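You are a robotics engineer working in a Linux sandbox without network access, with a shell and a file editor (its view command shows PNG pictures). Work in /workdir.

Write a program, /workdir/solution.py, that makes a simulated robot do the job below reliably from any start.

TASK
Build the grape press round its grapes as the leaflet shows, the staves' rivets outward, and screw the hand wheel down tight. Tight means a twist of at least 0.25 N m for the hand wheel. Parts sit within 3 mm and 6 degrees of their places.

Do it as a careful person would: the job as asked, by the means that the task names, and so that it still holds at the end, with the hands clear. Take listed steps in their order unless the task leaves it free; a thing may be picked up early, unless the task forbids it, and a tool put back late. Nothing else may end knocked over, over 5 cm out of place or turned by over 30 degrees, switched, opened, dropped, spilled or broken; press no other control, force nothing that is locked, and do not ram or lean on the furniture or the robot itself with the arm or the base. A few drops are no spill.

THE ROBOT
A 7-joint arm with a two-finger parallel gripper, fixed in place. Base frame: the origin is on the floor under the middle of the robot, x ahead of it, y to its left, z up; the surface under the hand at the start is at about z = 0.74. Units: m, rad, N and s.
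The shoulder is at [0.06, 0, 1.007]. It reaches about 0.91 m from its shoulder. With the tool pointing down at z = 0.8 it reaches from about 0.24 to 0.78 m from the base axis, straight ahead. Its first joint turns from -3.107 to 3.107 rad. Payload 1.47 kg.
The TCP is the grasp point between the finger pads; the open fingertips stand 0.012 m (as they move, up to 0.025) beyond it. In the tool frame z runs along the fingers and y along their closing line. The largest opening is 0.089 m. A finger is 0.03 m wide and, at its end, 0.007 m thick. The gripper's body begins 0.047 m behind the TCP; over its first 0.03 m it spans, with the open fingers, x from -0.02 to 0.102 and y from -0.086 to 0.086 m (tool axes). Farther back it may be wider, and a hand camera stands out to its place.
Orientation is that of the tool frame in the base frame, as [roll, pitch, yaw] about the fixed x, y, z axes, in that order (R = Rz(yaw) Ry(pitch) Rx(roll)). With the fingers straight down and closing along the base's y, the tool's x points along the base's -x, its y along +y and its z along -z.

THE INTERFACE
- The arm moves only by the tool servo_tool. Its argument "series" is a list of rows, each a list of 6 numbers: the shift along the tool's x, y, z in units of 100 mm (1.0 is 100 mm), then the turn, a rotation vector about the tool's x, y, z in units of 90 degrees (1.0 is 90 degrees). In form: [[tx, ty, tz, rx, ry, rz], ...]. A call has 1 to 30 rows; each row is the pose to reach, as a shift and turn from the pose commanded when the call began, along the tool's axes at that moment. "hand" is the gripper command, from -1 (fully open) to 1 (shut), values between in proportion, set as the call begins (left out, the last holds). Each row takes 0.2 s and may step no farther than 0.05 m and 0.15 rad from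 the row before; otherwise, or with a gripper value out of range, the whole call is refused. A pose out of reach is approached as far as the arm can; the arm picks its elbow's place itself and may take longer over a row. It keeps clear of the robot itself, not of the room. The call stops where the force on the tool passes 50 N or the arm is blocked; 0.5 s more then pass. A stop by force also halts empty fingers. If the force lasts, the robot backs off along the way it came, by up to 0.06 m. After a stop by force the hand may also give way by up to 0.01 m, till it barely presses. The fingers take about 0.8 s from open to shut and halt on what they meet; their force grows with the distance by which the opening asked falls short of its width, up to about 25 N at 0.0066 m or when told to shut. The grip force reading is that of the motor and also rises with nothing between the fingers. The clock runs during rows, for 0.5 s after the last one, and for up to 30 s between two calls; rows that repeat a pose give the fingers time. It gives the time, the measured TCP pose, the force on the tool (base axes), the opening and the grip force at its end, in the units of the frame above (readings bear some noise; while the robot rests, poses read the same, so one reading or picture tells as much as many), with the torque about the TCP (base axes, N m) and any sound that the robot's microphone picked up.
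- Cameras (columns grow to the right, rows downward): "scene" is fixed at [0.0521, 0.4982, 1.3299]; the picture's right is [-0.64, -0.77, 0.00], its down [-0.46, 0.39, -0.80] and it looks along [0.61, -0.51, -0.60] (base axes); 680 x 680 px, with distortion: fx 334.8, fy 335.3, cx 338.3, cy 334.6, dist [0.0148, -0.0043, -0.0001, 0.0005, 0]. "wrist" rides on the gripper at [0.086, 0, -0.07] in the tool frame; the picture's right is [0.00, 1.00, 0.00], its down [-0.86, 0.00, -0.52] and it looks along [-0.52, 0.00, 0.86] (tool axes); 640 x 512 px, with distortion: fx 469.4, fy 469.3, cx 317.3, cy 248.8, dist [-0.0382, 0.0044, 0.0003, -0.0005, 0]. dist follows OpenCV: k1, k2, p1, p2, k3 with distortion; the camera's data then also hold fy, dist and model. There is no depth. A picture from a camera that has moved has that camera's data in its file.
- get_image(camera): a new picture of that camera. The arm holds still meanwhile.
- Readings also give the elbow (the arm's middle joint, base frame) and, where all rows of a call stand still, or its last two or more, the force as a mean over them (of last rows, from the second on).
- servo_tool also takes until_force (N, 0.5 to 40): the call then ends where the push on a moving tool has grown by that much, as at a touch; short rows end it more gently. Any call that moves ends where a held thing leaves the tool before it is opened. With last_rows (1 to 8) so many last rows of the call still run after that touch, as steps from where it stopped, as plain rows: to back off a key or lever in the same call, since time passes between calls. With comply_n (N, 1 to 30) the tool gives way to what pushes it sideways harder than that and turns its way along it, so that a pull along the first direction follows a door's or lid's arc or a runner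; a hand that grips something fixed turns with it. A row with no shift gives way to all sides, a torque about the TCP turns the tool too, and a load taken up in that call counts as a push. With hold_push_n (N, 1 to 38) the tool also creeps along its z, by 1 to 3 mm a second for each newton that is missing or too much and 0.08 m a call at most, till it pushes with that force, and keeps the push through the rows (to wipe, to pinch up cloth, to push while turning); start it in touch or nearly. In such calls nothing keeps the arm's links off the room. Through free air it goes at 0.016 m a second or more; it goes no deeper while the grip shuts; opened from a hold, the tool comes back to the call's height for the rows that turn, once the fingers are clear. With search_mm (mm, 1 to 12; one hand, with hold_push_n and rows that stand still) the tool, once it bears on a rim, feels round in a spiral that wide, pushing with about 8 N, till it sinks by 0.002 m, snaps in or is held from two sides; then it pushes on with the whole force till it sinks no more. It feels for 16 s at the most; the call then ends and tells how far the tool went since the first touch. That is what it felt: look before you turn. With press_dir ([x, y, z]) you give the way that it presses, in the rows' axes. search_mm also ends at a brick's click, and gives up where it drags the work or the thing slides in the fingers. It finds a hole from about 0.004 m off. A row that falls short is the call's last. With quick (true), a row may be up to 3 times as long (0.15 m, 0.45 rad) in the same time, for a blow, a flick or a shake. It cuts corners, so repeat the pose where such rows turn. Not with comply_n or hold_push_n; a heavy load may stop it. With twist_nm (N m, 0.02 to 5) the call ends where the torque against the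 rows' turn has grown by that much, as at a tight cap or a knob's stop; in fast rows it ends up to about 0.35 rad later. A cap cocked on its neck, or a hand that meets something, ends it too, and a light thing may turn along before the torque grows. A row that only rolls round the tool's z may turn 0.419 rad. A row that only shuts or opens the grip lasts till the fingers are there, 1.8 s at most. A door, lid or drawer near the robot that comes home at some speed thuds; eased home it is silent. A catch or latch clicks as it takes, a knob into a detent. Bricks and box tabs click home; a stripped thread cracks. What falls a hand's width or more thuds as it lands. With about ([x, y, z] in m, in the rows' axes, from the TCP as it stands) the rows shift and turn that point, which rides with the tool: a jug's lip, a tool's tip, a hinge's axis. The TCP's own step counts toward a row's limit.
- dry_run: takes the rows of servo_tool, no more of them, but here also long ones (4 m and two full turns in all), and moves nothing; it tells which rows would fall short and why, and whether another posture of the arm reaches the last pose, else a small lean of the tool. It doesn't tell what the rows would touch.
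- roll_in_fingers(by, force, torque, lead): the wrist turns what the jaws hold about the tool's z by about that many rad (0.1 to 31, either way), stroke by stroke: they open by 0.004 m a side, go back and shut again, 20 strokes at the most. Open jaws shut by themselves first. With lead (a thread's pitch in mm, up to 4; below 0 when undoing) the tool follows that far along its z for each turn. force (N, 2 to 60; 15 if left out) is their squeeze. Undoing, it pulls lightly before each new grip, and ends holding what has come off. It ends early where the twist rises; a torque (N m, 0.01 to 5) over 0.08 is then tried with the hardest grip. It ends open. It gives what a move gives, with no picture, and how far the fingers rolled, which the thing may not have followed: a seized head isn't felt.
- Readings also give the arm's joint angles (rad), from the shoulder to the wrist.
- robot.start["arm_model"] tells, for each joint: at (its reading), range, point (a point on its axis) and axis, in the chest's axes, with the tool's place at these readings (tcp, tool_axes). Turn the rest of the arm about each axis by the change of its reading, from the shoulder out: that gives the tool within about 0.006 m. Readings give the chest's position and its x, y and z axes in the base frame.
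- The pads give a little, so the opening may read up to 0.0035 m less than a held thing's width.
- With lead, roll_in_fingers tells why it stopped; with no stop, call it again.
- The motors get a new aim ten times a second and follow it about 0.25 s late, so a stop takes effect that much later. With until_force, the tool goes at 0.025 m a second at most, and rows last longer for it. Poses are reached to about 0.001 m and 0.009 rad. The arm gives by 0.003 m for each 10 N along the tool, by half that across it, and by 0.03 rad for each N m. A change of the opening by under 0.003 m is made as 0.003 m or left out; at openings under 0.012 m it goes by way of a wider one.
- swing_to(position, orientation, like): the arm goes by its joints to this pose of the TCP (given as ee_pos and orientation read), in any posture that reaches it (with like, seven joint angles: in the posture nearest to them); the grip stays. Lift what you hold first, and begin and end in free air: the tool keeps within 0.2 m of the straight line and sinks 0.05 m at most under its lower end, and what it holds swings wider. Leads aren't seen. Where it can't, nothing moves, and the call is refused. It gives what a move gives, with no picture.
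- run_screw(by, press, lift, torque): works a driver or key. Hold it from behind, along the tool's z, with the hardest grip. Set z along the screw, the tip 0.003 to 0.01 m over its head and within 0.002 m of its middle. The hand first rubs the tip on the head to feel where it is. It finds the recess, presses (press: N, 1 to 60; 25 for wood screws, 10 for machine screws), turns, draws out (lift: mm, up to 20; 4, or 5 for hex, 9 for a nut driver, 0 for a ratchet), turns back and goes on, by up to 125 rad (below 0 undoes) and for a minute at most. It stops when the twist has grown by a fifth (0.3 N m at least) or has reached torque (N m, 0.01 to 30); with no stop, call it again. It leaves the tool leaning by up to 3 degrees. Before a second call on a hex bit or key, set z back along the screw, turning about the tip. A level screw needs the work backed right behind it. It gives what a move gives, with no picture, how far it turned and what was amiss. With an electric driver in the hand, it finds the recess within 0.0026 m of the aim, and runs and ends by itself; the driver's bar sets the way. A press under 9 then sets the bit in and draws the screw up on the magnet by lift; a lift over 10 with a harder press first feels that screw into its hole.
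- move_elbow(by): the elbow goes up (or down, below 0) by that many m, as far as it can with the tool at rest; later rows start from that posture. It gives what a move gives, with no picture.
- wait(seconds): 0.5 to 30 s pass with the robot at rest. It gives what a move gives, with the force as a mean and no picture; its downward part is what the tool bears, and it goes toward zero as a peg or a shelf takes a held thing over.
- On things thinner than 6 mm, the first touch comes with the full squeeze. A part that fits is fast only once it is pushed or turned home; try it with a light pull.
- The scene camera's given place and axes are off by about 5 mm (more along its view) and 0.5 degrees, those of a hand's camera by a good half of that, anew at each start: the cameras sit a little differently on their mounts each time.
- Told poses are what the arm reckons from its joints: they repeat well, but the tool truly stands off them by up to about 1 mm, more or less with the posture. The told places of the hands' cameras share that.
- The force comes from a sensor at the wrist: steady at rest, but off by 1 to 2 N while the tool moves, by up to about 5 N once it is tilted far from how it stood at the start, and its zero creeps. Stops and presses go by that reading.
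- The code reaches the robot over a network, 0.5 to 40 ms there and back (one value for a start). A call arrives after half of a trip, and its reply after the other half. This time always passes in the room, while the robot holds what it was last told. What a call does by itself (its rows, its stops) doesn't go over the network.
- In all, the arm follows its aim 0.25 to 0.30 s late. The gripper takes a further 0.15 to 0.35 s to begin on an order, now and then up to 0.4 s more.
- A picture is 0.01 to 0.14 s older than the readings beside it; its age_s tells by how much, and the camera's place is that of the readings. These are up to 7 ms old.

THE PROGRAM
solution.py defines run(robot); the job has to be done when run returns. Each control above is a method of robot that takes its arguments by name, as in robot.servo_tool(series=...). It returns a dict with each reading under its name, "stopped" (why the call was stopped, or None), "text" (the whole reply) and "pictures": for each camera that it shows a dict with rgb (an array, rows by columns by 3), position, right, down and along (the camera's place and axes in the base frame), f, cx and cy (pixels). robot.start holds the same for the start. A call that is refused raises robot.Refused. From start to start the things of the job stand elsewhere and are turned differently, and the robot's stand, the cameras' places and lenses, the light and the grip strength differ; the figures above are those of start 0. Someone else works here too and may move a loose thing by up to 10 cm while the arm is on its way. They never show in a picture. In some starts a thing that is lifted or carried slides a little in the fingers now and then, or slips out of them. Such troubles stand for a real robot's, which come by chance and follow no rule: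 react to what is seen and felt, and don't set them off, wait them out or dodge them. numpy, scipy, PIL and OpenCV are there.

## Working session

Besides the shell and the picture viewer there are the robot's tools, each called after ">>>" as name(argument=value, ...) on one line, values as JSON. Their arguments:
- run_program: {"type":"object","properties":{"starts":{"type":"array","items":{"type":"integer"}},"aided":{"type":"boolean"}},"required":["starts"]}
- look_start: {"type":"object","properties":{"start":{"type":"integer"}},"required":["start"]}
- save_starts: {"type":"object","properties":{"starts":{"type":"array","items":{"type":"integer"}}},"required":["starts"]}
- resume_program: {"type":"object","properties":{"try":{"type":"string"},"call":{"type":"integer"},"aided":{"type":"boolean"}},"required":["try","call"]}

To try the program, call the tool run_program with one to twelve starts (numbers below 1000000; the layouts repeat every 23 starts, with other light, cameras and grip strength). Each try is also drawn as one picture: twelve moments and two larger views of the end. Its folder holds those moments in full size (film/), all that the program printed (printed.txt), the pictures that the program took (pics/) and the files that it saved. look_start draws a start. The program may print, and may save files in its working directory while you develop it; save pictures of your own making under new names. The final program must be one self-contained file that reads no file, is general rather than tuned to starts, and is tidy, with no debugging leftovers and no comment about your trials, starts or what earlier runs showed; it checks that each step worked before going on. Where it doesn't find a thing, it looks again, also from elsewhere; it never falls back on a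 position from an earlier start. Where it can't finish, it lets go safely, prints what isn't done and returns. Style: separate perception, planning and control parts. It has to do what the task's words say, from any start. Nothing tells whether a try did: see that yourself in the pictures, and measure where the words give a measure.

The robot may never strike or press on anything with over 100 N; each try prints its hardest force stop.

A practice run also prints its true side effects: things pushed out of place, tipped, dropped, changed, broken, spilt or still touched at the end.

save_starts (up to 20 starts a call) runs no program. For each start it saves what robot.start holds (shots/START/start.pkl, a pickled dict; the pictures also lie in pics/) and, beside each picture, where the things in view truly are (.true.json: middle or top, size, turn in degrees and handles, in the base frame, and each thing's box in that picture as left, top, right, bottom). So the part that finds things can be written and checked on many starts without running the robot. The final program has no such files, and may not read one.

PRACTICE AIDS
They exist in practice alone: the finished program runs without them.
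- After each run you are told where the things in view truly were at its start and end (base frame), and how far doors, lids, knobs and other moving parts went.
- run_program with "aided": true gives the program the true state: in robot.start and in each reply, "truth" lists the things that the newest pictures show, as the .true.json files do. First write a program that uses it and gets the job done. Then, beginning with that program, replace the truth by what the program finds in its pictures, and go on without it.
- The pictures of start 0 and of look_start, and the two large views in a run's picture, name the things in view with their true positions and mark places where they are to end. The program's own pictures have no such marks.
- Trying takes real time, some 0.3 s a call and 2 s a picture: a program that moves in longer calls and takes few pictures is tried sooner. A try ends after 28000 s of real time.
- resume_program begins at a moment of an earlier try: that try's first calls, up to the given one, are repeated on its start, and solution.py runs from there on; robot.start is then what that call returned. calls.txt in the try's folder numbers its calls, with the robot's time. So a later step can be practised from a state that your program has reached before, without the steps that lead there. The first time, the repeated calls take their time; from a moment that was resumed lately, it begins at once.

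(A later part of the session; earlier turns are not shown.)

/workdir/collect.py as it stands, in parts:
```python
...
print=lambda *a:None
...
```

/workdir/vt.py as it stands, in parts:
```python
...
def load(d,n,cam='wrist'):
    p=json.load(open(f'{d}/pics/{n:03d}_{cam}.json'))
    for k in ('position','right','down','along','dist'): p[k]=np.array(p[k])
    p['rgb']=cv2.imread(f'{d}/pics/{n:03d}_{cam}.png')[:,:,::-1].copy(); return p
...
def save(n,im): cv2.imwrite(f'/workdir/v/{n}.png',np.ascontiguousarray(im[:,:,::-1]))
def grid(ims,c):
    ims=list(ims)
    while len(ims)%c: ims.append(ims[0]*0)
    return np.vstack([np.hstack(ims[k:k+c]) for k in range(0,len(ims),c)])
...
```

```bash
cd /workdir; cat collect.py vt.py meas.py show.py; cat explib.py start0model.py; ls runs/015_start25 runs/015_start25/pics | head -60
```

```text
FULL_OPENING=0.0887
import json
print=lambda *a:None
def aim(target,distance,R):
    cam=Pose(R=R)*CAMERA_MOUNT
    return Pose(np.array(target)-cam.R[:,2]*distance-cam.p,R)
def run(robot):
    arm=Arm(robot);kin=Kinematics(robot.start);T=[];pics=[]
    def pic(tag):
        r=robot.get_image(camera='wrist');T.append(dict(tag=tag,truth=r.get('truth'),ee=arm.reading['ee_pos'],o=arm.reading['orientation'],q=arm.reading['joint angles'],w=arm.opening));pics.append(r['pictures']['wrist']);print(tag,arm.reading['joint angles'],arm.reading['time'])
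    azs=list(np.linspace(-0.8,0.8,9))
    if arm.pose.p[1]>0: azs=azs[::-1]
    for i,a in enumerate(azs):
        g=Pose(SHOULDER+heading(a)*0.53+UP*1.17,tool_axes(a,(0.8,0.4)[i%2]))
        if i==0: arm.swing(g,kin.solve(g));arm.move(g,opening=FULL_OPENING)
        else: arm.travel(arc(arm.pose,g,0.045))
        pic('survey')
    p=pics[4];im=cv2.GaussianBlur(p['rgb'].astype(np.float32),(0,0),3)
    s=(np.minimum(im[...,0],im[...,2])-im[...,1])/(im.sum(2)+20);s=cv2.GaussianBlur(s,(0,0),20);v,u=np.unravel_index(s.argmax(),s.shape)
    ray=np.array(p['along'])+np.array(p['right'])*(u-p['cx'])/p['f']+np.array(p['down'])*(v-p['cy'])/p['fy']
    c=np.array(p['position'])+ray*(0.84-p['position'][2])/ray[2];print('press',c);c[2]=0.80;az=azimuth(c)
    for roll,pitch,d in ((0,0.5,0.34),(1.6,0.0,0.36),(2.4,0.2,0.34),(0,0.12,0.34),(-2.4,0.2,0.34),(-1.6,0.0,0.36)):
        g=aim(c,d,tool_axes(az+roll,pitch));print(g.p,kin.solve(g));arm.travel(arc(arm.pose,g,0.045));pic('press')
    st=np.array([t['centre'] for t in robot.start['truth'] if 'stave' in t['name']])
    for side in (-1,1):
        k=st[(st[:,1]-c[1])*side>0]
        if len(k)==0: continue
        m=k.mean(0);az=azimuth(m)
        for roll,pitch in ((0.5*side,0.3),):
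            g=aim(m,0.3,tool_axes(az+roll,pitch));arm.travel(arc(arm.pose,g,0.045));pic('rack')
    json.dump(T,open('log.json','w'))
import cv2,json,numpy as np
np.set_printoptions(precision=4,suppress=True,linewidth=160)
def load(d,n,cam='wrist'):
    p=json.load(open(f'{d}/pics/{n:03d}_{cam}.json'))
    for k in ('position','right','down','along','dist'): p[k]=np.array(p[k])
    p['rgb']=cv2.imread(f'{d}/pics/{n:03d}_{cam}.png')[:,:,::-1].copy(); return p
def KK(p): return np.array([[p['f'],0,p['cx']],[0,p['fy'],p['cy']],[0,0,1]])
def proj(p,P):
    P=np.asarray(P,float);d=P-p['position']; z=d@p['along'];x=d@p['right']/z;y=d@p['down']/z
    r2=x*x+y*y;k=p['dist'];s=1+k[0]*r2+k[1]*r2*r2
    xd=x*s+2*k[2]*x*y+k[3]*(r2+2*x*x); yd=y*s+k[2]*(r2+2*y*y)+2*k[3]*x*y
    return np.stack([p['f']*xd+p['cx'],p['fy']*yd+p['cy']],-1)
def rays(p,uv):
    n=cv2.undistortPoints(np.asarray(uv,float).reshape(-1,1,2),KK(p),p['dist']).reshape(-1,2)
    r=n[:,:1]*p['right']+n[:,1:]*p['down']+p['along'];return r/np.linalg.norm(r,axis=1)[:,None]
def tri(obs):
    A=0;b=0
    for p,uv in obs:
        r=rays(p,[uv])[0];M=np.eye(3)-np.outer(r,r);A=A+M;b=b+M@p['position']
    return np.linalg.solve(A,b)
def ortho(p,o,ex,ey,w,h,res):
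    U,V=np.meshgrid((np.arange(w)-w/2)*res,(np.arange(h)-h/2)*res)
    uv=proj(p,np.array(o)+U[...,None]*np.array(ex)+V[...,None]*np.array(ey)).astype(np.float32)
    return cv2.remap(p['rgb'],uv[...,0],uv[...,1],cv2.INTER_CUBIC)
def save(n,im): cv2.imwrite(f'/workdir/v/{n}.png',np.ascontiguousarray(im[:,:,::-1]))
def grid(ims,c):
    ims=list(ims)
    while len(ims)%c: ims.append(ims[0]*0)
    return np.vstack([np.hstack(ims[k:k+c]) for k in range(0,len(ims),c)])
def gam(im,g=0.7): return (255*(im/255.)**g).astype(np.uint8)
from vt import *
exec(open('/workdir/src/a_geometry.py').read())
def cam(p,m):
    R=Rotation.from_matrix(np.column_stack([p['right'],p['down'],p['along']])).as_matrix()
    q=dict(p);q['position']=p['position']+R@m[:3];R=R@turn(m[3:]);q['right'],q['down'],q['along']=R.T;return q
def feat(p):
    if 'F' not in p:
        a=p['rgb'].astype(np.float32);p['F']=cv2.GaussianBlur(a,(0,0),0.6)
    return p['F']
def search(p,uv,n,reach,sign=None):
    s=np.arange(-reach-1,reach+1.01,0.5);t=np.stack([-n[:,1],n[:,0]],1)
    pr=0
    for k in (-1.5,0,1.5):
        g=(uv[:,None]+s[None,:,None]*n[:,None]+k*t[:,None]).astype(np.float32)
        pr=pr+cv2.remap(feat(p),g[...,0],g[...,1],cv2.INTER_LINEAR)/3
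    d=pr[:,2:]-pr[:,:-2];g=np.linalg.norm(d,axis=2);s=s[1:-1]
    if sign is not None:
        ch=(pr[...,0]-pr[...,1:].min(2))/(pr.sum(2)+30);dc=ch[:,2:]-ch[:,:-2];dl=d.sum(2);k=sign[:,None]
        good=np.where(k==1,dl>0,np.where(k==-1,dl<0,np.where(k==2,dc>0.004,np.where(k==-2,dc<-0.004,True))))
    else: good=g>-1
    pk=good[:,1:-1]&(g[:,1:-1]>=g[:,2:])&(g[:,1:-1]>g[:,:-2])
    sc=np.where(pk,g[:,1:-1]*np.exp(-0.5*(s[1:-1]/reach)**2),0);i=sc.argmax(1)+1;r=np.arange(len(i))
    a,b,c=g[r,i-1],g[r,i],g[r,i+1]
    return s[i]+0.25*(a-c)/np.minimum(a-2*b+c,-1e-6),np.where(sc.max(1)>0,b,0)
def fingermask(uv): return (uv[:,1]>310)&((uv[:,0]<160)|(uv[:,0]>480))
def mfit(pics,curves,x0,m0=np.zeros(6),freem=False,reaches=(12,8,5,3,2,2),vis=None,name='a',zoom=2,free=None,show=None,cue=None):
    """curves(x)-> list of (N,3) polylines (dense). vis(x,k,P,eye)->mask"""
    x=np.r_[x0,m0];nx=len(x0);fr=np.array((list(range(nx)) if free is None else list(free))+(list(range(nx,nx+6)) if freem else []))
    def pts(x):
        C=curves(x[:nx]);return np.vstack([(c[1:]+c[:-1])/2 for c in C]),np.vstack([unit(np.diff(c,axis=0)) for c in C]),np.concatenate([np.full(len(c)-1,k) for k,c in enumerate(C)])
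    for reach in reaches:
        P,T,K=pts(x);obs=[]
        for p in pics:
            q=cam(p,x[nx:]);uv=proj(q,P);t=unit(proj(q,P+T*1e-4)-uv);n=np.stack([t[:,1],-t[:,0]],1)
            ok=(uv>4).all(1)&(uv[:,0]<635)&(uv[:,1]<507)&~fingermask(uv)
            if vis: ok&=vis(x[:nx],K,P,T,q['position'])
            i=np.nonzero(ok)[0]
            if len(i)==0: obs.append((i,uv[i],n[i]));continue
            s,g=search(p,uv[i],n[i],reach,None if cue is None else cue(x[:nx],K,P,T,q['position'])[i]);k=g>5;i=i[k];obs.append((i,uv[i]+n[i]*s[k,None],n[i]))
        def res(z):
            y=x.copy();y[fr]=z;P=pts(y)[0]
            return np.concatenate([((proj(cam(p,y[nx:]),P[i])-e)*n).sum(1) for p,(i,e,n) in zip(pics,obs)]+[y[nx:nx+3]/0.01,y[nx+3:]/0.02])
        r=least_squares(res,x[fr],loss='cauchy',f_scale=max(0.5,reach/5),x_scale=0.001);x[fr]=r.x
    print('n',len(r.fun),'mad',np.median(np.abs(r.fun)).round(3),'x(mm)',(x[:nx]*1000).round(2),'mount',(x[nx:]*1000).round(2))
    ims=[];P=pts(x)[0]
    for p,(i,e,n) in list(zip(pics,obs))[:show]:
        im=cv2.resize(gam(p['rgb']),None,fx=zoom,fy=zoom,interpolation=cv2.INTER_CUBIC);uv=(proj(cam(p,x[nx:]),P)+0.5)*zoom-0.5
        for u in uv[i]: cv2.circle(im,tuple(int(round(a)) for a in u),1,(0,255,0),-1)
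        c=uv.mean(0).astype(int);x0=int(np.clip(c[0]-320,0,im.shape[1]-640));y0=int(np.clip(c[1]-320,0,im.shape[0]-640));ims.append(im[y0:y0+640,x0:x0+640])
    save(name,grid(ims,min(3,len(ims))))
    return x[:nx],x[nx:]
def loop(o,z,per=1):
    o=np.vstack([o,o[:1]]);t=np.arange((len(o)-1)*per+1)/per
    return np.column_stack([np.interp(t,np.arange(len(o)),o[:,0]),np.interp(t,np.arange(len(o)),o[:,1]),t*0+z])

def facing(P,T,eye): return (np.cross(T,UP)*(eye-P)).sum(1)>0
def topcue(x,K,P,T,eye): return np.where(facing(P,T,eye),1,2)
import sys,glob,cv2,numpy as np
from vt import gam,grid,save
d=sys.argv[1];ims=[]
fs=sorted(glob.glob(f'{d}/pics/*.png'))
sel=sys.argv[2:] 
fs=[f for s in sel for f in fs if int(f.split('/')[-1].split('_')[0])==int(s)] if sel else fs
for f in fs:
    im=gam(cv2.imread(f)[:,:,::-1])
    if 'scene' in f: im=cv2.resize(im[200:456,190:510],(640,512),interpolation=cv2.INTER_CUBIC)
    im=np.ascontiguousarray(im);cv2.putText(im,f.split('/')[-1][:-4],(5,20),0,0.6,(0,255,0),2);ims.append(im)
g=grid(ims,min(3,len(ims)))
save('a',cv2.resize(g,None,fx=0.8,fy=0.8,interpolation=cv2.INTER_AREA) if len(ims)>3 else g)
import numpy as np, json
from scipy.spatial.transform import Rotation as Rot
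def Rof(o): return Rot.from_euler('xyz',o).as_matrix()
def rv(w): return Rot.from_rotvec(w).as_matrix()
def tool(psi,lean=(0,0,0)):
    c,s=np.cos(psi),np.sin(psi)
    return rv(lean)@np.array([[c,s,0],[s,-c,0],[0,0,-1.]])
def pitched(psi,th):
    # th>0: fingers swing toward tool +x (camera looks steeper)
    return tool(psi)@rv([0,th,0])
class Kin:
    def __init__(s,start):
        m=start['arm_model']; A=np.array(start['chest axes']).T; o=np.array(start['chest position'])
        s.q0=np.array(m['at']); s.pt=np.array(m['point'])@A.T+o; s.ax=np.array(m['axis'])@A.T
        s.ax/=np.linalg.norm(s.ax,axis=1)[:,None]
        s.tcp=A@np.array(m['tcp'])+o; s.R0=Rot.from_matrix(A@np.array(m['tool_axes']).T).as_matrix(); s.rng=np.array(m['range'])
    def fk(s,q):
        R=np.eye(3);t=np.zeros(3);P=[];A=[]
        E=Rot.from_rotvec(s.ax*(q-s.q0)[:,None]).as_matrix()
        for i in range(7):
            P.append(R@s.pt[i]+t);A.append(R@s.ax[i])
            t=t+R@(s.pt[i]-E[i]@s.pt[i]);R=R@E[i]
        p=R@s.tcp+t;P=np.array(P);A=np.array(A)
        return p,R@s.R0,np.vstack([np.cross(A,p-P).T,A.T]),P
    def ik(s,p,R,q=None):
        az=np.arctan2(p[1],p[0]-0.06)
        if q is None:
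            psi=np.arctan2(R[1,0],R[0,0])
            q=np.array([az,0.3,0,1.3,0,1.0,(az-psi+np.pi)%(2*np.pi)-np.pi])
        idx=[0,1,3,4,5,6]
        q=q.copy()
        for it in range(60):
            pp,RR,J,_=s.fk(q);e=np.r_[p-pp,0.3*Rot.from_matrix(R@RR.T).as_rotvec()]
            if np.linalg.norm(e)<1e-4:break
            J=J[:,idx].copy();J[3:]*=0.3
            d=J.T@np.linalg.solve(J@J.T+1e-4*np.eye(6),e);d*=min(1,0.3/np.abs(d).max());q[idx]+=d
            q=np.clip(q,s.rng[:,0],s.rng[:,1]);q[3]=min(q[3],3.0);q[3]=max(q[3],0.0)
        return q,np.linalg.norm(e)
class Arm:
    def __init__(s,robot):
        s.r=robot; s.k=Kin(robot.start) if 'arm_model' in robot.start else None; s.last=robot.start; s.sync()
    def sync(s): s.p=np.array(s.last['ee_pos']); s.R=Rof(s.last['orientation'])
    def rep(s,tag,p,R):
        l=s.last; e=(np.array(l['ee_pos'])-p)*1000
        print(tag,np.round(p,4),'err',e.round(1),(1000*Rot.from_matrix(Rof(l['orientation'])@R.T).as_rotvec()).round(0),l['stopped'],l['joint angles'],l['time'],'F',l['force'],l['ft_torque'],l['grip_width'],l['grasp_force'],*[x for x in l['text'].split('\n') if x.split(':')[0] not in ('time','ee_pos','orientation','force','ft_torque','grip_width','grasp_force','joint angles','elbow','chest position','chest axes',"joints allow a turn about the tool's z of")])
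        return np.linalg.norm(e)
    def go(s,p,R=None,hand=None,step=0.04,hold=0,**kw):
        R=s.R if R is None else R
        p=np.array(p,float)
        d=s.R.T@(p-s.p); w=Rot.from_matrix(s.R.T@R).as_rotvec()
        n=int(max(1,np.ceil(np.linalg.norm(d)/step),np.ceil(np.linalg.norm(w)/0.14)))
        if n+hold>30:
            s.go(s.p+(p-s.p)*25/n,s.R@rv(w*25/n),hand,step*1.001,0,**kw)
            return s.last if s.last['stopped'] else s.go(p,R,None,step,hold,**kw)
        rows=[[float(x) for x in np.r_[d*10*k/n,w/(np.pi/2)*k/n]] for k in range(1,n+1)]
        rows+=[rows[-1]]*hold
        if hand is not None: kw['hand']=hand
        s.last=s.r.servo_tool(series=rows,**kw)
        s.p=p;s.R=R
        if s.rep('go',p,R)>4 or s.last['stopped']: s.sync()
        return s.last
    def swing(s,p,R):
        p=np.array(p,float); q,e=s.k.ik(p,R)
        s.last=s.r.swing_to(position=[float(x) for x in p],orientation=[float(x) for x in Rot.from_matrix(R).as_euler('xyz')],like=[float(x) for x in q])
        s.p=p;s.R=R
        if s.rep('swing',p,R)>4: s.sync()
    def pic(s): return s.r.get_image(camera='wrist')
def aim(t,d,R,up=0.0):
    al=rv([0,up,0])@np.array([-0.517,0,0.856])
    return np.array(t)-R@al*d-R@np.array([0.086,0,-0.07])
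S0={'arm_model': {'at': [1.42611, -0.7189, -0.70407, 1.9888, -0.44628, 1.72439, -2.35759], 'range': [[-3.05433, 3.05433], [-2.02458, 2.05949], [-3.05433, 3.05433], [-0.05236, 3.15905], [-3.05433, 3.05433], [-1.65806, 3.10669], [-3.05433, 3.05433]], 'point': [[0.06, 0.0, 0.0], [0.06, 0.0, 0.0], [0.0322, -0.191, 0.2205], [0.0701, -0.1661, 0.2468], [0.3258, 0.0417, 0.3684], [0.3258, 0.0417, 0.3684], [0.3796, 0.0954, 0.2714]], 'axis': [[0.0, 0.0, 1.0], [-0.9895, 0.1443, 0.0], [-0.095, -0.6517, 0.7525], [-0.6839, 0.592, 0.4264], [0.6996, 0.6979, 0.1533], [-0.7062, 0.708, -0.0002], [0.0004, 0.0001, -1.0]], 'slides': [False, False, False, False, False, False, False], 'tcp': [0.3797, 0.0954, 0.1216], 'tool_axes': [[-1.0, 0.0, -0.0004], [0.0, 1.0, 0.0001], [0.0004, 0.0001, -1.0]]}, 'chest axes': [[1.0, 0.0004, 0.0], [-0.0004, 1.0, 0.0], [0.0, 0.0, 1.0]], 'chest position': [-0.0, -0.0001, 1.0069]}
runs/015_start25:
calls.txt
film
film.png
log.json
pics
printed.txt
solution.py

runs/015_start25/pics:
000_scene.json
000_scene.png
000_wrist.json
000_wrist.png
003_wrist.json
003_wrist.png
006_wrist.json
006_wrist.png
008_wrist.json
008_wrist.png
010_wrist.json
010_wrist.png
013_wrist.json
013_wrist.png
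015_wrist.json
015_wrist.png
017_wrist.json
017_wrist.png
020_wrist.json
020_wrist.png
022_wrist.json
022_wrist.png
025_wrist.json
025_wrist.png
027_wrist.json
027_wrist.png
030_wrist.json
030_wrist.png
032_wrist.json
032_wrist.png
035_wrist.json
035_wrist.png
037_wrist.json
037_wrist.png
039_wrist.json
039_wrist.png
042_wrist.json
042_wrist.png
```

View /workdir/start0/pics/000_scene.png

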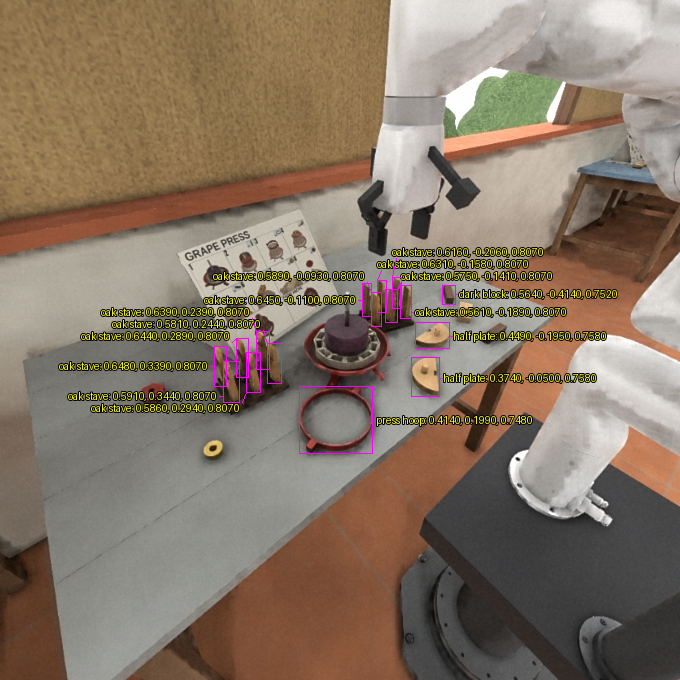

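>>> run_program(starts=[37,38,39,40,41,42,43,44,45,46,47], aided=true)

```text
start 37: the program ran to its end; ended at 49 s after 35 calls; force stops 0; side effects: none; picture: runs/016_start37/film.png
truly, at the start (base frame, m): oak stave middle [0.543, 0.348, 0.807], turned 106.0 degrees; oak stave middle [0.556, 0.299, 0.807], turned 106.0 degrees; oak stave middle [0.57, 0.251, 0.807], turned 106.0 degrees; oak stave middle [0.599, 0.363, 0.807], turned 106.0 degrees; oak stave middle [0.612, 0.315, 0.807], turned 106.0 degrees; oak stave middle [0.626, 0.267, 0.807], turned 106.0 degrees; oak stave middle [0.559, -0.142, 0.807], turned -56.0 degrees; oak stave middle [0.587, -0.184, 0.807], turned -56.0 degrees; oak stave middle [0.615, -0.226, 0.807], turned -56.0 degrees; oak stave middle [0.607, -0.11, 0.807], turned -56.0 degrees; oak stave middle [0.635, -0.152, 0.807], turned -56.0 degrees; oak stave middle [0.663, -0.193, 0.807], turned -56.0 degrees; press hoop middle [0.371, 0.288, 0.748], turned 58.0 degrees; half plate middle [0.396, 0.005, 0.758], turned 119.0 degrees; dark block middle [0.462, -0.386, 0.752], turned -5.0 degrees; half plate middle [0.384, -0.167, 0.758], turned 80.0 degrees
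truly, at the end (base frame, m): oak stave middle [0.543, 0.348, 0.807], turned 106.0 degrees; oak stave middle [0.556, 0.299, 0.807], turned 106.0 degrees; oak stave middle [0.57, 0.251, 0.807], turned 106.0 degrees; oak stave middle [0.599, 0.363, 0.807], turned 106.0 degrees; oak stave middle [0.612, 0.315, 0.807], turned 106.0 degrees; oak stave middle [0.626, 0.267, 0.807], turned 106.0 degrees; oak stave middle [0.559, -0.142, 0.807], turned -56.0 degrees; oak stave middle [0.587, -0.184, 0.807], turned -56.0 degrees; oak stave middle [0.615, -0.226, 0.807], turned -56.0 degrees; oak stave middle [0.607, -0.11, 0.807], turned -56.0 degrees; oak stave middle [0.635, -0.152, 0.807], turned -56.0 degrees; oak stave middle [0.663, -0.193, 0.807], turned -56.0 degrees; press hoop middle [0.371, 0.288, 0.748], turned 58.0 degrees; half plate middle [0.396, 0.005, 0.758], turned 119.0 degrees; dark block middle [0.462, -0.386, 0.752], turned -5.0 degrees; half plate middle [0.384, -0.167, 0.758], turned 80.0 degrees

start 38: the program ran to its end; ended at 50 s after 35 calls; force stops 0; side effects: none; picture: runs/016_start38/film.png
truly, at the start (base frame, m): oak stave middle [0.543, 0.244, 0.807], turned 112.0 degrees; oak stave middle [0.562, 0.197, 0.807], turned 112.0 degrees; oak stave middle [0.58, 0.151, 0.807], turned 112.0 degrees; oak stave middle [0.597, 0.265, 0.807], turned 112.0 degrees; oak stave middle [0.615, 0.219, 0.807], turned 112.0 degrees; oak stave middle [0.634, 0.173, 0.807], turned 112.0 degrees; oak stave middle [0.444, -0.189, 0.807], turned -90.0 degrees; oak stave middle [0.444, -0.239, 0.807], turned -90.0 degrees; oak stave middle [0.444, -0.289, 0.807], turned -90.0 degrees; oak stave middle [0.502, -0.19,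 0.807], turned -90.0 degrees; oak stave middle [0.502, -0.24, 0.807], turned -90.0 degrees; oak stave middle [0.502, -0.29, 0.807], turned -90.0 degrees; press hoop middle [0.345, 0.287, 0.748], turned 144.0 degrees; half plate middle [0.318, -0.041, 0.758], turned -27.0 degrees; dark block middle [0.485, -0.346, 0.752], turned 0.0 degrees; half plate middle [0.321, -0.228, 0.758], turned -87.0 degrees
truly, at the end (base frame, m): oak stave middle [0.543, 0.244, 0.807], turned 112.0 degrees; oak stave middle [0.562, 0.197, 0.807], turned 112.0 degrees; oak stave middle [0.58, 0.151, 0.807], turned 112.0 degrees; oak stave middle [0.597, 0.265, 0.807], turned 112.0 degrees; oak stave middle [0.615, 0.219, 0.807], turned 112.0 degrees; oak stave middle [0.634, 0.173, 0.807], turned 112.0 degrees; oak stave middle [0.444, -0.189, 0.807], turned -90.0 degrees; oak stave middle [0.444, -0.239, 0.807], turned -90.0 degrees; oak stave middle [0.444, -0.289, 0.807], turned -90.0 degrees; oak stave middle [0.502, -0.19, 0.807], turned -90.0 degrees; oak stave middle [0.502, -0.24, 0.807], turned -90.0 degrees; oak stave middle [0.502, -0.29, 0.807], turned -90.0 degrees; press hoop middle [0.345, 0.287, 0.748], turned 144.0 degrees; half plate middle [0.318, -0.041, 0.758], turned -27.0 degrees; dark block middle [0.485, -0.346, 0.752], turned 0.0 degrees; half plate middle [0.321, -0.228, 0.758], turned -87.0 degrees

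start 39: the program ran to its end; ended at 50 s after 35 calls; force stops 0; side effects: none; picture: runs/016_start39/film.png
truly, at the start (base frame, m): oak stave middle [0.618, 0.187, 0.807], turned 105.0 degrees; oak stave middle [0.631, 0.139, 0.807], turned 105.0 degrees; oak stave middle [0.644, 0.091, 0.807], turned 105.0 degrees; oak stave middle [0.674, 0.203, 0.807], turned 105.0 degrees; oak stave middle [0.687, 0.154, 0.807], turned 105.0 degrees; oak stave middle [0.7, 0.106, 0.807], turned 105.0 degrees; oak stave middle [0.605, -0.202, 0.807], turned -83.0 degrees; oak stave middle [0.611, -0.251, 0.807], turned -83.0 degrees; oak stave middle [0.618, -0.301, 0.807], turned -83.0 degrees; oak stave middle [0.663, -0.195, 0.807], turned -83.0 degrees; oak stave middle [0.669, -0.244, 0.807], turned -83.0 degrees; oak stave middle [0.675, -0.294, 0.807], turned -83.0 degrees; press hoop middle [0.443, 0.149, 0.748], turned 96.0 degrees; half plate middle [0.438, -0.147, 0.758], turned 133.0 degrees; dark block middle [0.758, -0.224, 0.752], turned -100.0 degrees; half plate middle [0.465, -0.339, 0.758], turned 68.0 degrees
truly, at the end (base frame, m): oak stave middle [0.618, 0.187, 0.807], turned 105.0 degrees; oak stave middle [0.631, 0.139, 0.807], turned 105.0 degrees; oak stave middle [0.644, 0.091, 0.807], turned 105.0 degrees; oak stave middle [0.674, 0.203, 0.807], turned 105.0 degrees; oak stave middle [0.687, 0.154, 0.807], turned 105.0 degrees; oak stave middle [0.7, 0.106, 0.807], turned 105.0 degrees; oak stave middle [0.605, -0.202, 0.807], turned -83.0 degrees; oak stave middle [0.611, -0.251, 0.807], turned -83.0 degrees; oak stave middle [0.618, -0.301, 0.807], turned -83.0 degrees; oak stave middle [0.663, -0.195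, 0.807], turned -83.0 degrees; oak stave middle [0.669, -0.244, 0.807], turned -83.0 degrees; oak stave middle [0.675, -0.294, 0.807], turned -83.0 degrees; press hoop middle [0.443, 0.149, 0.748], turned 96.0 degrees; half plate middle [0.438, -0.147, 0.758], turned 133.0 degrees; dark block middle [0.758, -0.224, 0.752], turned -100.0 degrees; half plate middle [0.465, -0.339, 0.758], turned 68.0 degrees

start 40: the program ran to its end; ended at 50 s after 35 calls; force stops 0; side effects: none; picture: runs/016_start40/film.png
truly, at the start (base frame, m): oak stave middle [0.574, 0.206, 0.807], turned 118.0 degrees; oak stave middle [0.598, 0.162, 0.807], turned 118.0 degrees; oak stave middle [0.622, 0.118, 0.807], turned 118.0 degrees; oak stave middle [0.625, 0.233, 0.807], turned 118.0 degrees; oak stave middle [0.649, 0.189, 0.807], turned 118.0 degrees; oak stave middle [0.673, 0.145, 0.807], turned 118.0 degrees; oak stave middle [0.612, -0.17, 0.807], turned -102.0 degrees; oak stave middle [0.602, -0.219, 0.807], turned -102.0 degrees; oak stave middle [0.592, -0.268, 0.807], turned -102.0 degrees; oak stave middle [0.669, -0.181, 0.807], turned -102.0 degrees; oak stave middle [0.659, -0.23, 0.807], turned -102.0 degrees; oak stave middle [0.649, -0.279, 0.807], turned -102.0 degrees; press hoop middle [0.71, 0.443, 0.748], turned 110.0 degrees; half plate middle [0.456, 0.143, 0.758], turned -20.0 degrees; dark block middle [0.763, -0.251, 0.752], turned 35.0 degrees; half plate middle [0.459, -0.282, 0.758], turned -70.0 degrees
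truly, at the end (base frame, m): oak stave middle [0.574, 0.206, 0.807], turned 118.0 degrees; oak stave middle [0.598, 0.162, 0.807], turned 118.0 degrees; oak stave middle [0.622, 0.118, 0.807], turned 118.0 degrees; oak stave middle [0.625, 0.233, 0.807], turned 118.0 degrees; oak stave middle [0.649, 0.189, 0.807], turned 118.0 degrees; oak stave middle [0.673, 0.145, 0.807], turned 118.0 degrees; oak stave middle [0.612, -0.17, 0.807], turned -102.0 degrees; oak stave middle [0.602, -0.219, 0.807], turned -102.0 degrees; oak stave middle [0.592, -0.268, 0.807], turned -102.0 degrees; oak stave middle [0.669, -0.181, 0.807], turned -102.0 degrees; oak stave middle [0.659, -0.23, 0.807], turned -102.0 degrees; oak stave middle [0.649, -0.279, 0.807], turned -102.0 degrees; press hoop middle [0.71, 0.443, 0.748], turned 110.0 degrees; half plate middle [0.456, 0.143, 0.758], turned -20.0 degrees; dark block middle [0.763, -0.251, 0.752], turned 35.0 degrees; half plate middle [0.459, -0.282, 0.758], turned -70.0 degrees

start 41: the program ran to its end; ended at 50 s after 35 calls; force stops 0; side effects: none; picture: runs/016_start41/film.png
truly, at the start (base frame, m): oak stave middle [0.526, 0.228, 0.807], turned 109.0 degrees; oak stave middle [0.543, 0.181, 0.807], turned 109.0 degrees; oak stave middle [0.559, 0.134, 0.807], turned 109.0 degrees; oak stave middle [0.581, 0.247, 0.807], turned 109.0 degrees; oak stave middle [0.598, 0.2, 0.807], turned 109.0 degrees; oak stave middle [0.614, 0.153, 0.807], turned 109.0 degrees; oak stave middle [0.505, -0.224, 0.807], turned -89.0 degrees; oak stave middle [0.506, -0.274, 0.807], turned -89.0 degrees; oak stave middle [0.507, -0.324, 0.807], turned -89.0 degrees; oak stave middle [0.563, -0.224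, 0.807], turned -89.0 degrees; oak stave middle [0.564, -0.274, 0.807], turned -89.0 degrees; oak stave middle [0.565, -0.324, 0.807], turned -89.0 degrees; press hoop middle [0.363, 0.175, 0.748], turned -99.0 degrees; half plate middle [0.313, -0.178, 0.758], turned -13.0 degrees; dark block middle [0.432, -0.435, 0.752], turned -22.0 degrees; half plate middle [0.36, -0.33, 0.758], turned -104.0 degrees
truly, at the end (base frame, m): oak stave middle [0.526, 0.228, 0.807], turned 109.0 degrees; oak stave middle [0.543, 0.181, 0.807], turned 109.0 degrees; oak stave middle [0.559, 0.134, 0.807], turned 109.0 degrees; oak stave middle [0.581, 0.247, 0.807], turned 109.0 degrees; oak stave middle [0.598, 0.2, 0.807], turned 109.0 degrees; oak stave middle [0.614, 0.153, 0.807], turned 109.0 degrees; oak stave middle [0.505, -0.224, 0.807], turned -89.0 degrees; oak stave middle [0.506, -0.274, 0.807], turned -89.0 degrees; oak stave middle [0.507, -0.324, 0.807], turned -89.0 degrees; oak stave middle [0.563, -0.224, 0.807], turned -89.0 degrees; oak stave middle [0.564, -0.274, 0.807], turned -89.0 degrees; oak stave middle [0.565, -0.324, 0.807], turned -89.0 degrees; press hoop middle [0.363, 0.175, 0.748], turned -99.0 degrees; half plate middle [0.313, -0.178, 0.758], turned -13.0 degrees; dark block middle [0.432, -0.435, 0.752], turned -22.0 degrees; half plate middle [0.36, -0.33, 0.758], turned -104.0 degrees

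start 42: the program ran to its end; ended at 49 s after 35 calls; force stops 0; side effects: none; picture: runs/016_start42/film.png
truly, at the start (base frame, m): oak stave middle [0.632, 0.226, 0.807], turned 76.0 degrees; oak stave middle [0.62, 0.178, 0.807], turned 76.0 degrees; oak stave middle [0.608, 0.129, 0.807], turned 76.0 degrees; oak stave middle [0.688, 0.212, 0.807], turned 76.0 degrees; oak stave middle [0.676, 0.164, 0.807], turned 76.0 degrees; oak stave middle [0.664, 0.115, 0.807], turned 76.0 degrees; oak stave middle [0.612, -0.134, 0.807], turned -105.0 degrees; oak stave middle [0.6, -0.183, 0.807], turned -105.0 degrees; oak stave middle [0.587, -0.231, 0.807], turned -105.0 degrees; oak stave middle [0.668, -0.149, 0.807], turned -105.0 degrees; oak stave middle [0.656, -0.197, 0.807], turned -105.0 degrees; oak stave middle [0.643, -0.246, 0.807], turned -105.0 degrees; press hoop middle [0.426, 0.254, 0.748], turned -82.0 degrees; half plate middle [0.382, -0.139, 0.758], turned 92.0 degrees; dark block middle [0.391, -0.417, 0.752], turned -131.0 degrees; half plate middle [0.464, -0.3, 0.758], turned 110.0 degrees
truly, at the end (base frame, m): oak stave middle [0.632, 0.226, 0.807], turned 76.0 degrees; oak stave middle [0.62, 0.178, 0.807], turned 76.0 degrees; oak stave middle [0.608, 0.129, 0.807], turned 76.0 degrees; oak stave middle [0.688, 0.212, 0.807], turned 76.0 degrees; oak stave middle [0.676, 0.164, 0.807], turned 76.0 degrees; oak stave middle [0.664, 0.115, 0.807], turned 76.0 degrees; oak stave middle [0.612, -0.134, 0.807], turned -105.0 degrees; oak stave middle [0.6, -0.183, 0.807], turned -105.0 degrees; oak stave middle [0.587, -0.231, 0.807], turned -105.0 degrees; oak stave middle [0.668, -0.149, 0.807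], turned -105.0 degrees; oak stave middle [0.656, -0.197, 0.807], turned -105.0 degrees; oak stave middle [0.643, -0.246, 0.807], turned -105.0 degrees; press hoop middle [0.426, 0.254, 0.748], turned -82.0 degrees; half plate middle [0.382, -0.139, 0.758], turned 92.0 degrees; dark block middle [0.391, -0.417, 0.752], turned -131.0 degrees; half plate middle [0.464, -0.3, 0.758], turned 110.0 degrees

start 43: the program ran to its end; ended at 49 s after 35 calls; force stops 0; side effects: none; picture: runs/016_start43/film.png
truly, at the start (base frame, m): oak stave middle [0.603, 0.301, 0.807], turned 99.0 degrees; oak stave middle [0.61, 0.252, 0.807], turned 99.0 degrees; oak stave middle [0.618, 0.202, 0.807], turned 99.0 degrees; oak stave middle [0.66, 0.31, 0.807], turned 99.0 degrees; oak stave middle [0.668, 0.261, 0.807], turned 99.0 degrees; oak stave middle [0.675, 0.211, 0.807], turned 99.0 degrees; oak stave middle [0.607, -0.071, 0.807], turned -76.0 degrees; oak stave middle [0.619, -0.12, 0.807], turned -76.0 degrees; oak stave middle [0.631, -0.168, 0.807], turned -76.0 degrees; oak stave middle [0.664, -0.057, 0.807], turned -76.0 degrees; oak stave middle [0.676, -0.106, 0.807], turned -76.0 degrees; oak stave middle [0.687, -0.154, 0.807], turned -76.0 degrees; press hoop middle [0.462, 0.286, 0.748], turned 100.0 degrees; half plate middle [0.458, -0.054, 0.758], turned 155.0 degrees; dark block middle [0.626, -0.332, 0.752], turned 128.0 degrees; half plate middle [0.423, -0.477, 0.758], turned -19.0 degrees
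truly, at the end (base frame, m): oak stave middle [0.603, 0.301, 0.807], turned 99.0 degrees; oak stave middle [0.61, 0.252, 0.807], turned 99.0 degrees; oak stave middle [0.618, 0.202, 0.807], turned 99.0 degrees; oak stave middle [0.66, 0.31, 0.807], turned 99.0 degrees; oak stave middle [0.668, 0.261, 0.807], turned 99.0 degrees; oak stave middle [0.675, 0.211, 0.807], turned 99.0 degrees; oak stave middle [0.607, -0.071, 0.807], turned -76.0 degrees; oak stave middle [0.619, -0.12, 0.807], turned -76.0 degrees; oak stave middle [0.631, -0.168, 0.807], turned -76.0 degrees; oak stave middle [0.664, -0.057, 0.807], turned -76.0 degrees; oak stave middle [0.676, -0.106, 0.807], turned -76.0 degrees; oak stave middle [0.687, -0.154, 0.807], turned -76.0 degrees; press hoop middle [0.462, 0.286, 0.748], turned 100.0 degrees; half plate middle [0.458, -0.054, 0.758], turned 155.0 degrees; dark block middle [0.626, -0.332, 0.752], turned 128.0 degrees; half plate middle [0.423, -0.477, 0.758], turned -19.0 degrees

start 44: the program ran to its end; ended at 50 s after 35 calls; force stops 0; side effects: none; picture: runs/016_start44/film.png
truly, at the start (base frame, m): oak stave middle [0.649, 0.321, 0.807], turned 100.0 degrees; oak stave middle [0.658, 0.272, 0.807], turned 100.0 degrees; oak stave middle [0.667, 0.222, 0.807], turned 100.0 degrees; oak stave middle [0.706, 0.331, 0.807], turned 100.0 degrees; oak stave middle [0.715, 0.282, 0.807], turned 100.0 degrees; oak stave middle [0.724, 0.233, 0.807], turned 100.0 degrees; oak stave middle [0.609, -0.136, 0.807], turned -90.0 degrees; oak stave middle [0.61, -0.186, 0.807], turned -90.0 degrees; oak stave middle [0.61, -0.236, 0.807], turned -90.0 degrees; oak stave middle [0.667, -0.136, 0.807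], turned -90.0 degrees; oak stave middle [0.668, -0.186, 0.807], turned -90.0 degrees; oak stave middle [0.668, -0.236, 0.807], turned -90.0 degrees; press hoop middle [0.49, 0.274, 0.748], turned 71.0 degrees; half plate middle [0.455, -0.127, 0.758], turned 154.0 degrees; dark block middle [0.783, -0.307, 0.752], turned 89.0 degrees; half plate middle [0.428, -0.27, 0.758], turned 102.0 degrees
truly, at the end (base frame, m): oak stave middle [0.649, 0.321, 0.807], turned 100.0 degrees; oak stave middle [0.658, 0.272, 0.807], turned 100.0 degrees; oak stave middle [0.667, 0.222, 0.807], turned 100.0 degrees; oak stave middle [0.706, 0.331, 0.807], turned 100.0 degrees; oak stave middle [0.715, 0.282, 0.807], turned 100.0 degrees; oak stave middle [0.724, 0.233, 0.807], turned 100.0 degrees; oak stave middle [0.609, -0.136, 0.807], turned -90.0 degrees; oak stave middle [0.61, -0.186, 0.807], turned -90.0 degrees; oak stave middle [0.61, -0.236, 0.807], turned -90.0 degrees; oak stave middle [0.667, -0.136, 0.807], turned -90.0 degrees; oak stave middle [0.668, -0.186, 0.807], turned -90.0 degrees; oak stave middle [0.668, -0.236, 0.807], turned -90.0 degrees; press hoop middle [0.49, 0.274, 0.748], turned 71.0 degrees; half plate middle [0.455, -0.127, 0.758], turned 154.0 degrees; dark block middle [0.783, -0.307, 0.752], turned 89.0 degrees; half plate middle [0.428, -0.27, 0.758], turned 102.0 degrees

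start 45: the program ran to its end; ended at 50 s after 35 calls; force stops 0; side effects: none; picture: runs/016_start45/film.png
truly, at the start (base frame, m): oak stave middle [0.583, 0.24, 0.807], turned 100.0 degrees; oak stave middle [0.591, 0.19, 0.807], turned 100.0 degrees; oak stave middle [0.599, 0.141, 0.807], turned 100.0 degrees; oak stave middle [0.64, 0.249, 0.807], turned 100.0 degrees; oak stave middle [0.648, 0.2, 0.807], turned 100.0 degrees; oak stave middle [0.656, 0.151, 0.807], turned 100.0 degrees; oak stave middle [0.572, -0.145, 0.807], turned -82.0 degrees; oak stave middle [0.579, -0.194, 0.807], turned -82.0 degrees; oak stave middle [0.586, -0.244, 0.807], turned -82.0 degrees; oak stave middle [0.63, -0.137, 0.807], turned -82.0 degrees; oak stave middle [0.637, -0.187, 0.807], turned -82.0 degrees; oak stave middle [0.643, -0.236, 0.807], turned -82.0 degrees; press hoop middle [0.416, 0.251, 0.748], turned -171.0 degrees; half plate middle [0.363, -0.109, 0.758], turned 11.0 degrees; dark block middle [0.569, -0.49, 0.752], turned -39.0 degrees; half plate middle [0.508, -0.322, 0.758], turned -83.0 degrees
truly, at the end (base frame, m): oak stave middle [0.583, 0.24, 0.807], turned 100.0 degrees; oak stave middle [0.591, 0.19, 0.807], turned 100.0 degrees; oak stave middle [0.599, 0.141, 0.807], turned 100.0 degrees; oak stave middle [0.64, 0.249, 0.807], turned 100.0 degrees; oak stave middle [0.648, 0.2, 0.807], turned 100.0 degrees; oak stave middle [0.656, 0.151, 0.807], turned 100.0 degrees; oak stave middle [0.572, -0.145, 0.807], turned -82.0 degrees; oak stave middle [0.579, -0.194, 0.807], turned -82.0 degrees; oak stave middle [0.586, -0.244, 0.807], turned -82.0 degrees; oak stave middle [0.63, -0.137, 0.807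], turned -82.0 degrees; oak stave middle [0.637, -0.187, 0.807], turned -82.0 degrees; oak stave middle [0.643, -0.236, 0.807], turned -82.0 degrees; press hoop middle [0.416, 0.251, 0.748], turned -171.0 degrees; half plate middle [0.363, -0.109, 0.758], turned 11.0 degrees; dark block middle [0.569, -0.49, 0.752], turned -39.0 degrees; half plate middle [0.508, -0.322, 0.758], turned -83.0 degrees

start 46: the program ran to its end; ended at 49 s after 35 calls; force stops 0; side effects: none; picture: runs/016_start46/film.png
truly, at the start (base frame, m): oak stave middle [0.591, 0.344, 0.807], turned 85.0 degrees; oak stave middle [0.586, 0.294, 0.807], turned 85.0 degrees; oak stave middle [0.582, 0.244, 0.807], turned 85.0 degrees; oak stave middle [0.649, 0.338, 0.807], turned 85.0 degrees; oak stave middle [0.644, 0.289, 0.807], turned 85.0 degrees; oak stave middle [0.639, 0.239, 0.807], turned 85.0 degrees; oak stave middle [0.589, -0.093, 0.807], turned -107.0 degrees; oak stave middle [0.575, -0.141, 0.807], turned -107.0 degrees; oak stave middle [0.561, -0.189, 0.807], turned -107.0 degrees; oak stave middle [0.645, -0.11, 0.807], turned -107.0 degrees; oak stave middle [0.631, -0.158, 0.807], turned -107.0 degrees; oak stave middle [0.616, -0.206, 0.807], turned -107.0 degrees; press hoop middle [0.414, 0.199, 0.748], turned 106.0 degrees; half plate middle [0.374, -0.05, 0.758], turned 41.0 degrees; dark block middle [0.564, -0.414, 0.752], turned 132.0 degrees; half plate middle [0.448, -0.195, 0.758], turned -177.0 degrees
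truly, at the end (base frame, m): oak stave middle [0.591, 0.344, 0.807], turned 85.0 degrees; oak stave middle [0.586, 0.294, 0.807], turned 85.0 degrees; oak stave middle [0.582, 0.244, 0.807], turned 85.0 degrees; oak stave middle [0.649, 0.338, 0.807], turned 85.0 degrees; oak stave middle [0.644, 0.289, 0.807], turned 85.0 degrees; oak stave middle [0.639, 0.239, 0.807], turned 85.0 degrees; oak stave middle [0.589, -0.093, 0.807], turned -107.0 degrees; oak stave middle [0.575, -0.141, 0.807], turned -107.0 degrees; oak stave middle [0.561, -0.189, 0.807], turned -107.0 degrees; oak stave middle [0.645, -0.11, 0.807], turned -107.0 degrees; oak stave middle [0.631, -0.158, 0.807], turned -107.0 degrees; oak stave middle [0.616, -0.206, 0.807], turned -107.0 degrees; press hoop middle [0.414, 0.199, 0.748], turned 106.0 degrees; half plate middle [0.374, -0.05, 0.758], turned 41.0 degrees; dark block middle [0.564, -0.414, 0.752], turned 132.0 degrees; half plate middle [0.448, -0.195, 0.758], turned -177.0 degrees

start 47: the program ran to its end; ended at 50 s after 35 calls; force stops 0; side effects: none; picture: runs/016_start47/film.png
truly, at the start (base frame, m): oak stave middle [0.616, 0.283, 0.807], turned 87.0 degrees; oak stave middle [0.613, 0.233, 0.807], turned 87.0 degrees; oak stave middle [0.61, 0.183, 0.807], turned 87.0 degrees; oak stave middle [0.674, 0.28, 0.807], turned 87.0 degrees; oak stave middle [0.671, 0.23, 0.807], turned 87.0 degrees; oak stave middle [0.668, 0.18, 0.807], turned 87.0 degrees; oak stave middle [0.642, -0.196, 0.807], turned -76.0 degrees; oak stave middle [0.654, -0.245, 0.807], turned -76.0 degrees; oak stave middle [0.667, -0.293, 0.807], turned -76.0 degrees; oak stave middle [0.698, -0.182, 0.807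], turned -76.0 degrees; oak stave middle [0.711, -0.231, 0.807], turned -76.0 degrees; oak stave middle [0.723, -0.279, 0.807], turned -76.0 degrees; press hoop middle [0.46, 0.271, 0.748], turned -80.0 degrees; half plate middle [0.437, -0.11, 0.758], turned -129.0 degrees; dark block middle [0.56, -0.235, 0.752], turned 134.0 degrees; half plate middle [0.422, -0.274, 0.758], turned -60.0 degrees
truly, at the end (base frame, m): oak stave middle [0.616, 0.283, 0.807], turned 87.0 degrees; oak stave middle [0.613, 0.233, 0.807], turned 87.0 degrees; oak stave middle [0.61, 0.183, 0.807], turned 87.0 degrees; oak stave middle [0.674, 0.28, 0.807], turned 87.0 degrees; oak stave middle [0.671, 0.23, 0.807], turned 87.0 degrees; oak stave middle [0.668, 0.18, 0.807], turned 87.0 degrees; oak stave middle [0.642, -0.196, 0.807], turned -76.0 degrees; oak stave middle [0.654, -0.245, 0.807], turned -76.0 degrees; oak stave middle [0.667, -0.293, 0.807], turned -76.0 degrees; oak stave middle [0.698, -0.182, 0.807], turned -76.0 degrees; oak stave middle [0.711, -0.231, 0.807], turned -76.0 degrees; oak stave middle [0.723, -0.279, 0.807], turned -76.0 degrees; press hoop middle [0.46, 0.271, 0.748], turned -80.0 degrees; half plate middle [0.437, -0.11, 0.758], turned -129.0 degrees; dark block middle [0.56, -0.235, 0.752], turned 134.0 degrees; half plate middle [0.422, -0.274, 0.758], turned -60.0 degrees
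```

```bash
cd /workdir
python3 - <<'E'
from vt import *
import glob
d='runs/016_start40'
fs=sorted(glob.glob(d+'/pics/*wrist.png'))
ims=[cv2.resize(cv2.imread(f)[:,:,::-1],(400,320),interpolation=cv2.INTER_AREA) for f in fs]
save('a',grid(ims,5))
L=json.load(open(d+'/log.json'))
print(L[0]['truth'][:3]); print(json.load(open(fs[1][:-3]+'json')))
names=set()
for d in glob.glob('runs/01[56]_*'):
    for t in json.load(open(d+'/log.json')):
        for k in t['truth']: names.add(k['name'])
print(names)
E
```

```text
[{'name': 'oak stave', 'centre': [0.574, 0.206, 0.807], 'size': [0.014, 0.026, 0.11], 'yaw': 118.0, 'tilt': 0, 'foot_top_z': [0.752, 0.862]}, {'name': 'oak stave', 'centre': [0.598, 0.162, 0.807], 'size': [0.014, 0.026, 0.11], 'yaw': 118.0, 'tilt': 0, 'foot_top_z': [0.752, 0.862]}, {'name': 'oak stave', 'centre': [0.622, 0.118, 0.807], 'size': [0.014, 0.026, 0.11], 'yaw': 118.0, 'tilt': 0, 'foot_top_z': [0.752, 0.862]}]
{'position': [0.435, 0.3878, 1.2818], 'right': [0.7175, -0.6965, 0.0017], 'down': [-0.6733, -0.6942, -0.2549], 'along': [0.1786, 0.1818, -0.9669], 'f': 469.4, 'cx': 317.3, 'cy': 248.8, 'fy': 469.3, 'dist': [-0.0382, 0.0044, 0.0003, -0.0005, 0], 'model': 'radial', 'age_s': 0.027}
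{'oak stave', 'press hoop', 'dark block', 'half plate'}
```

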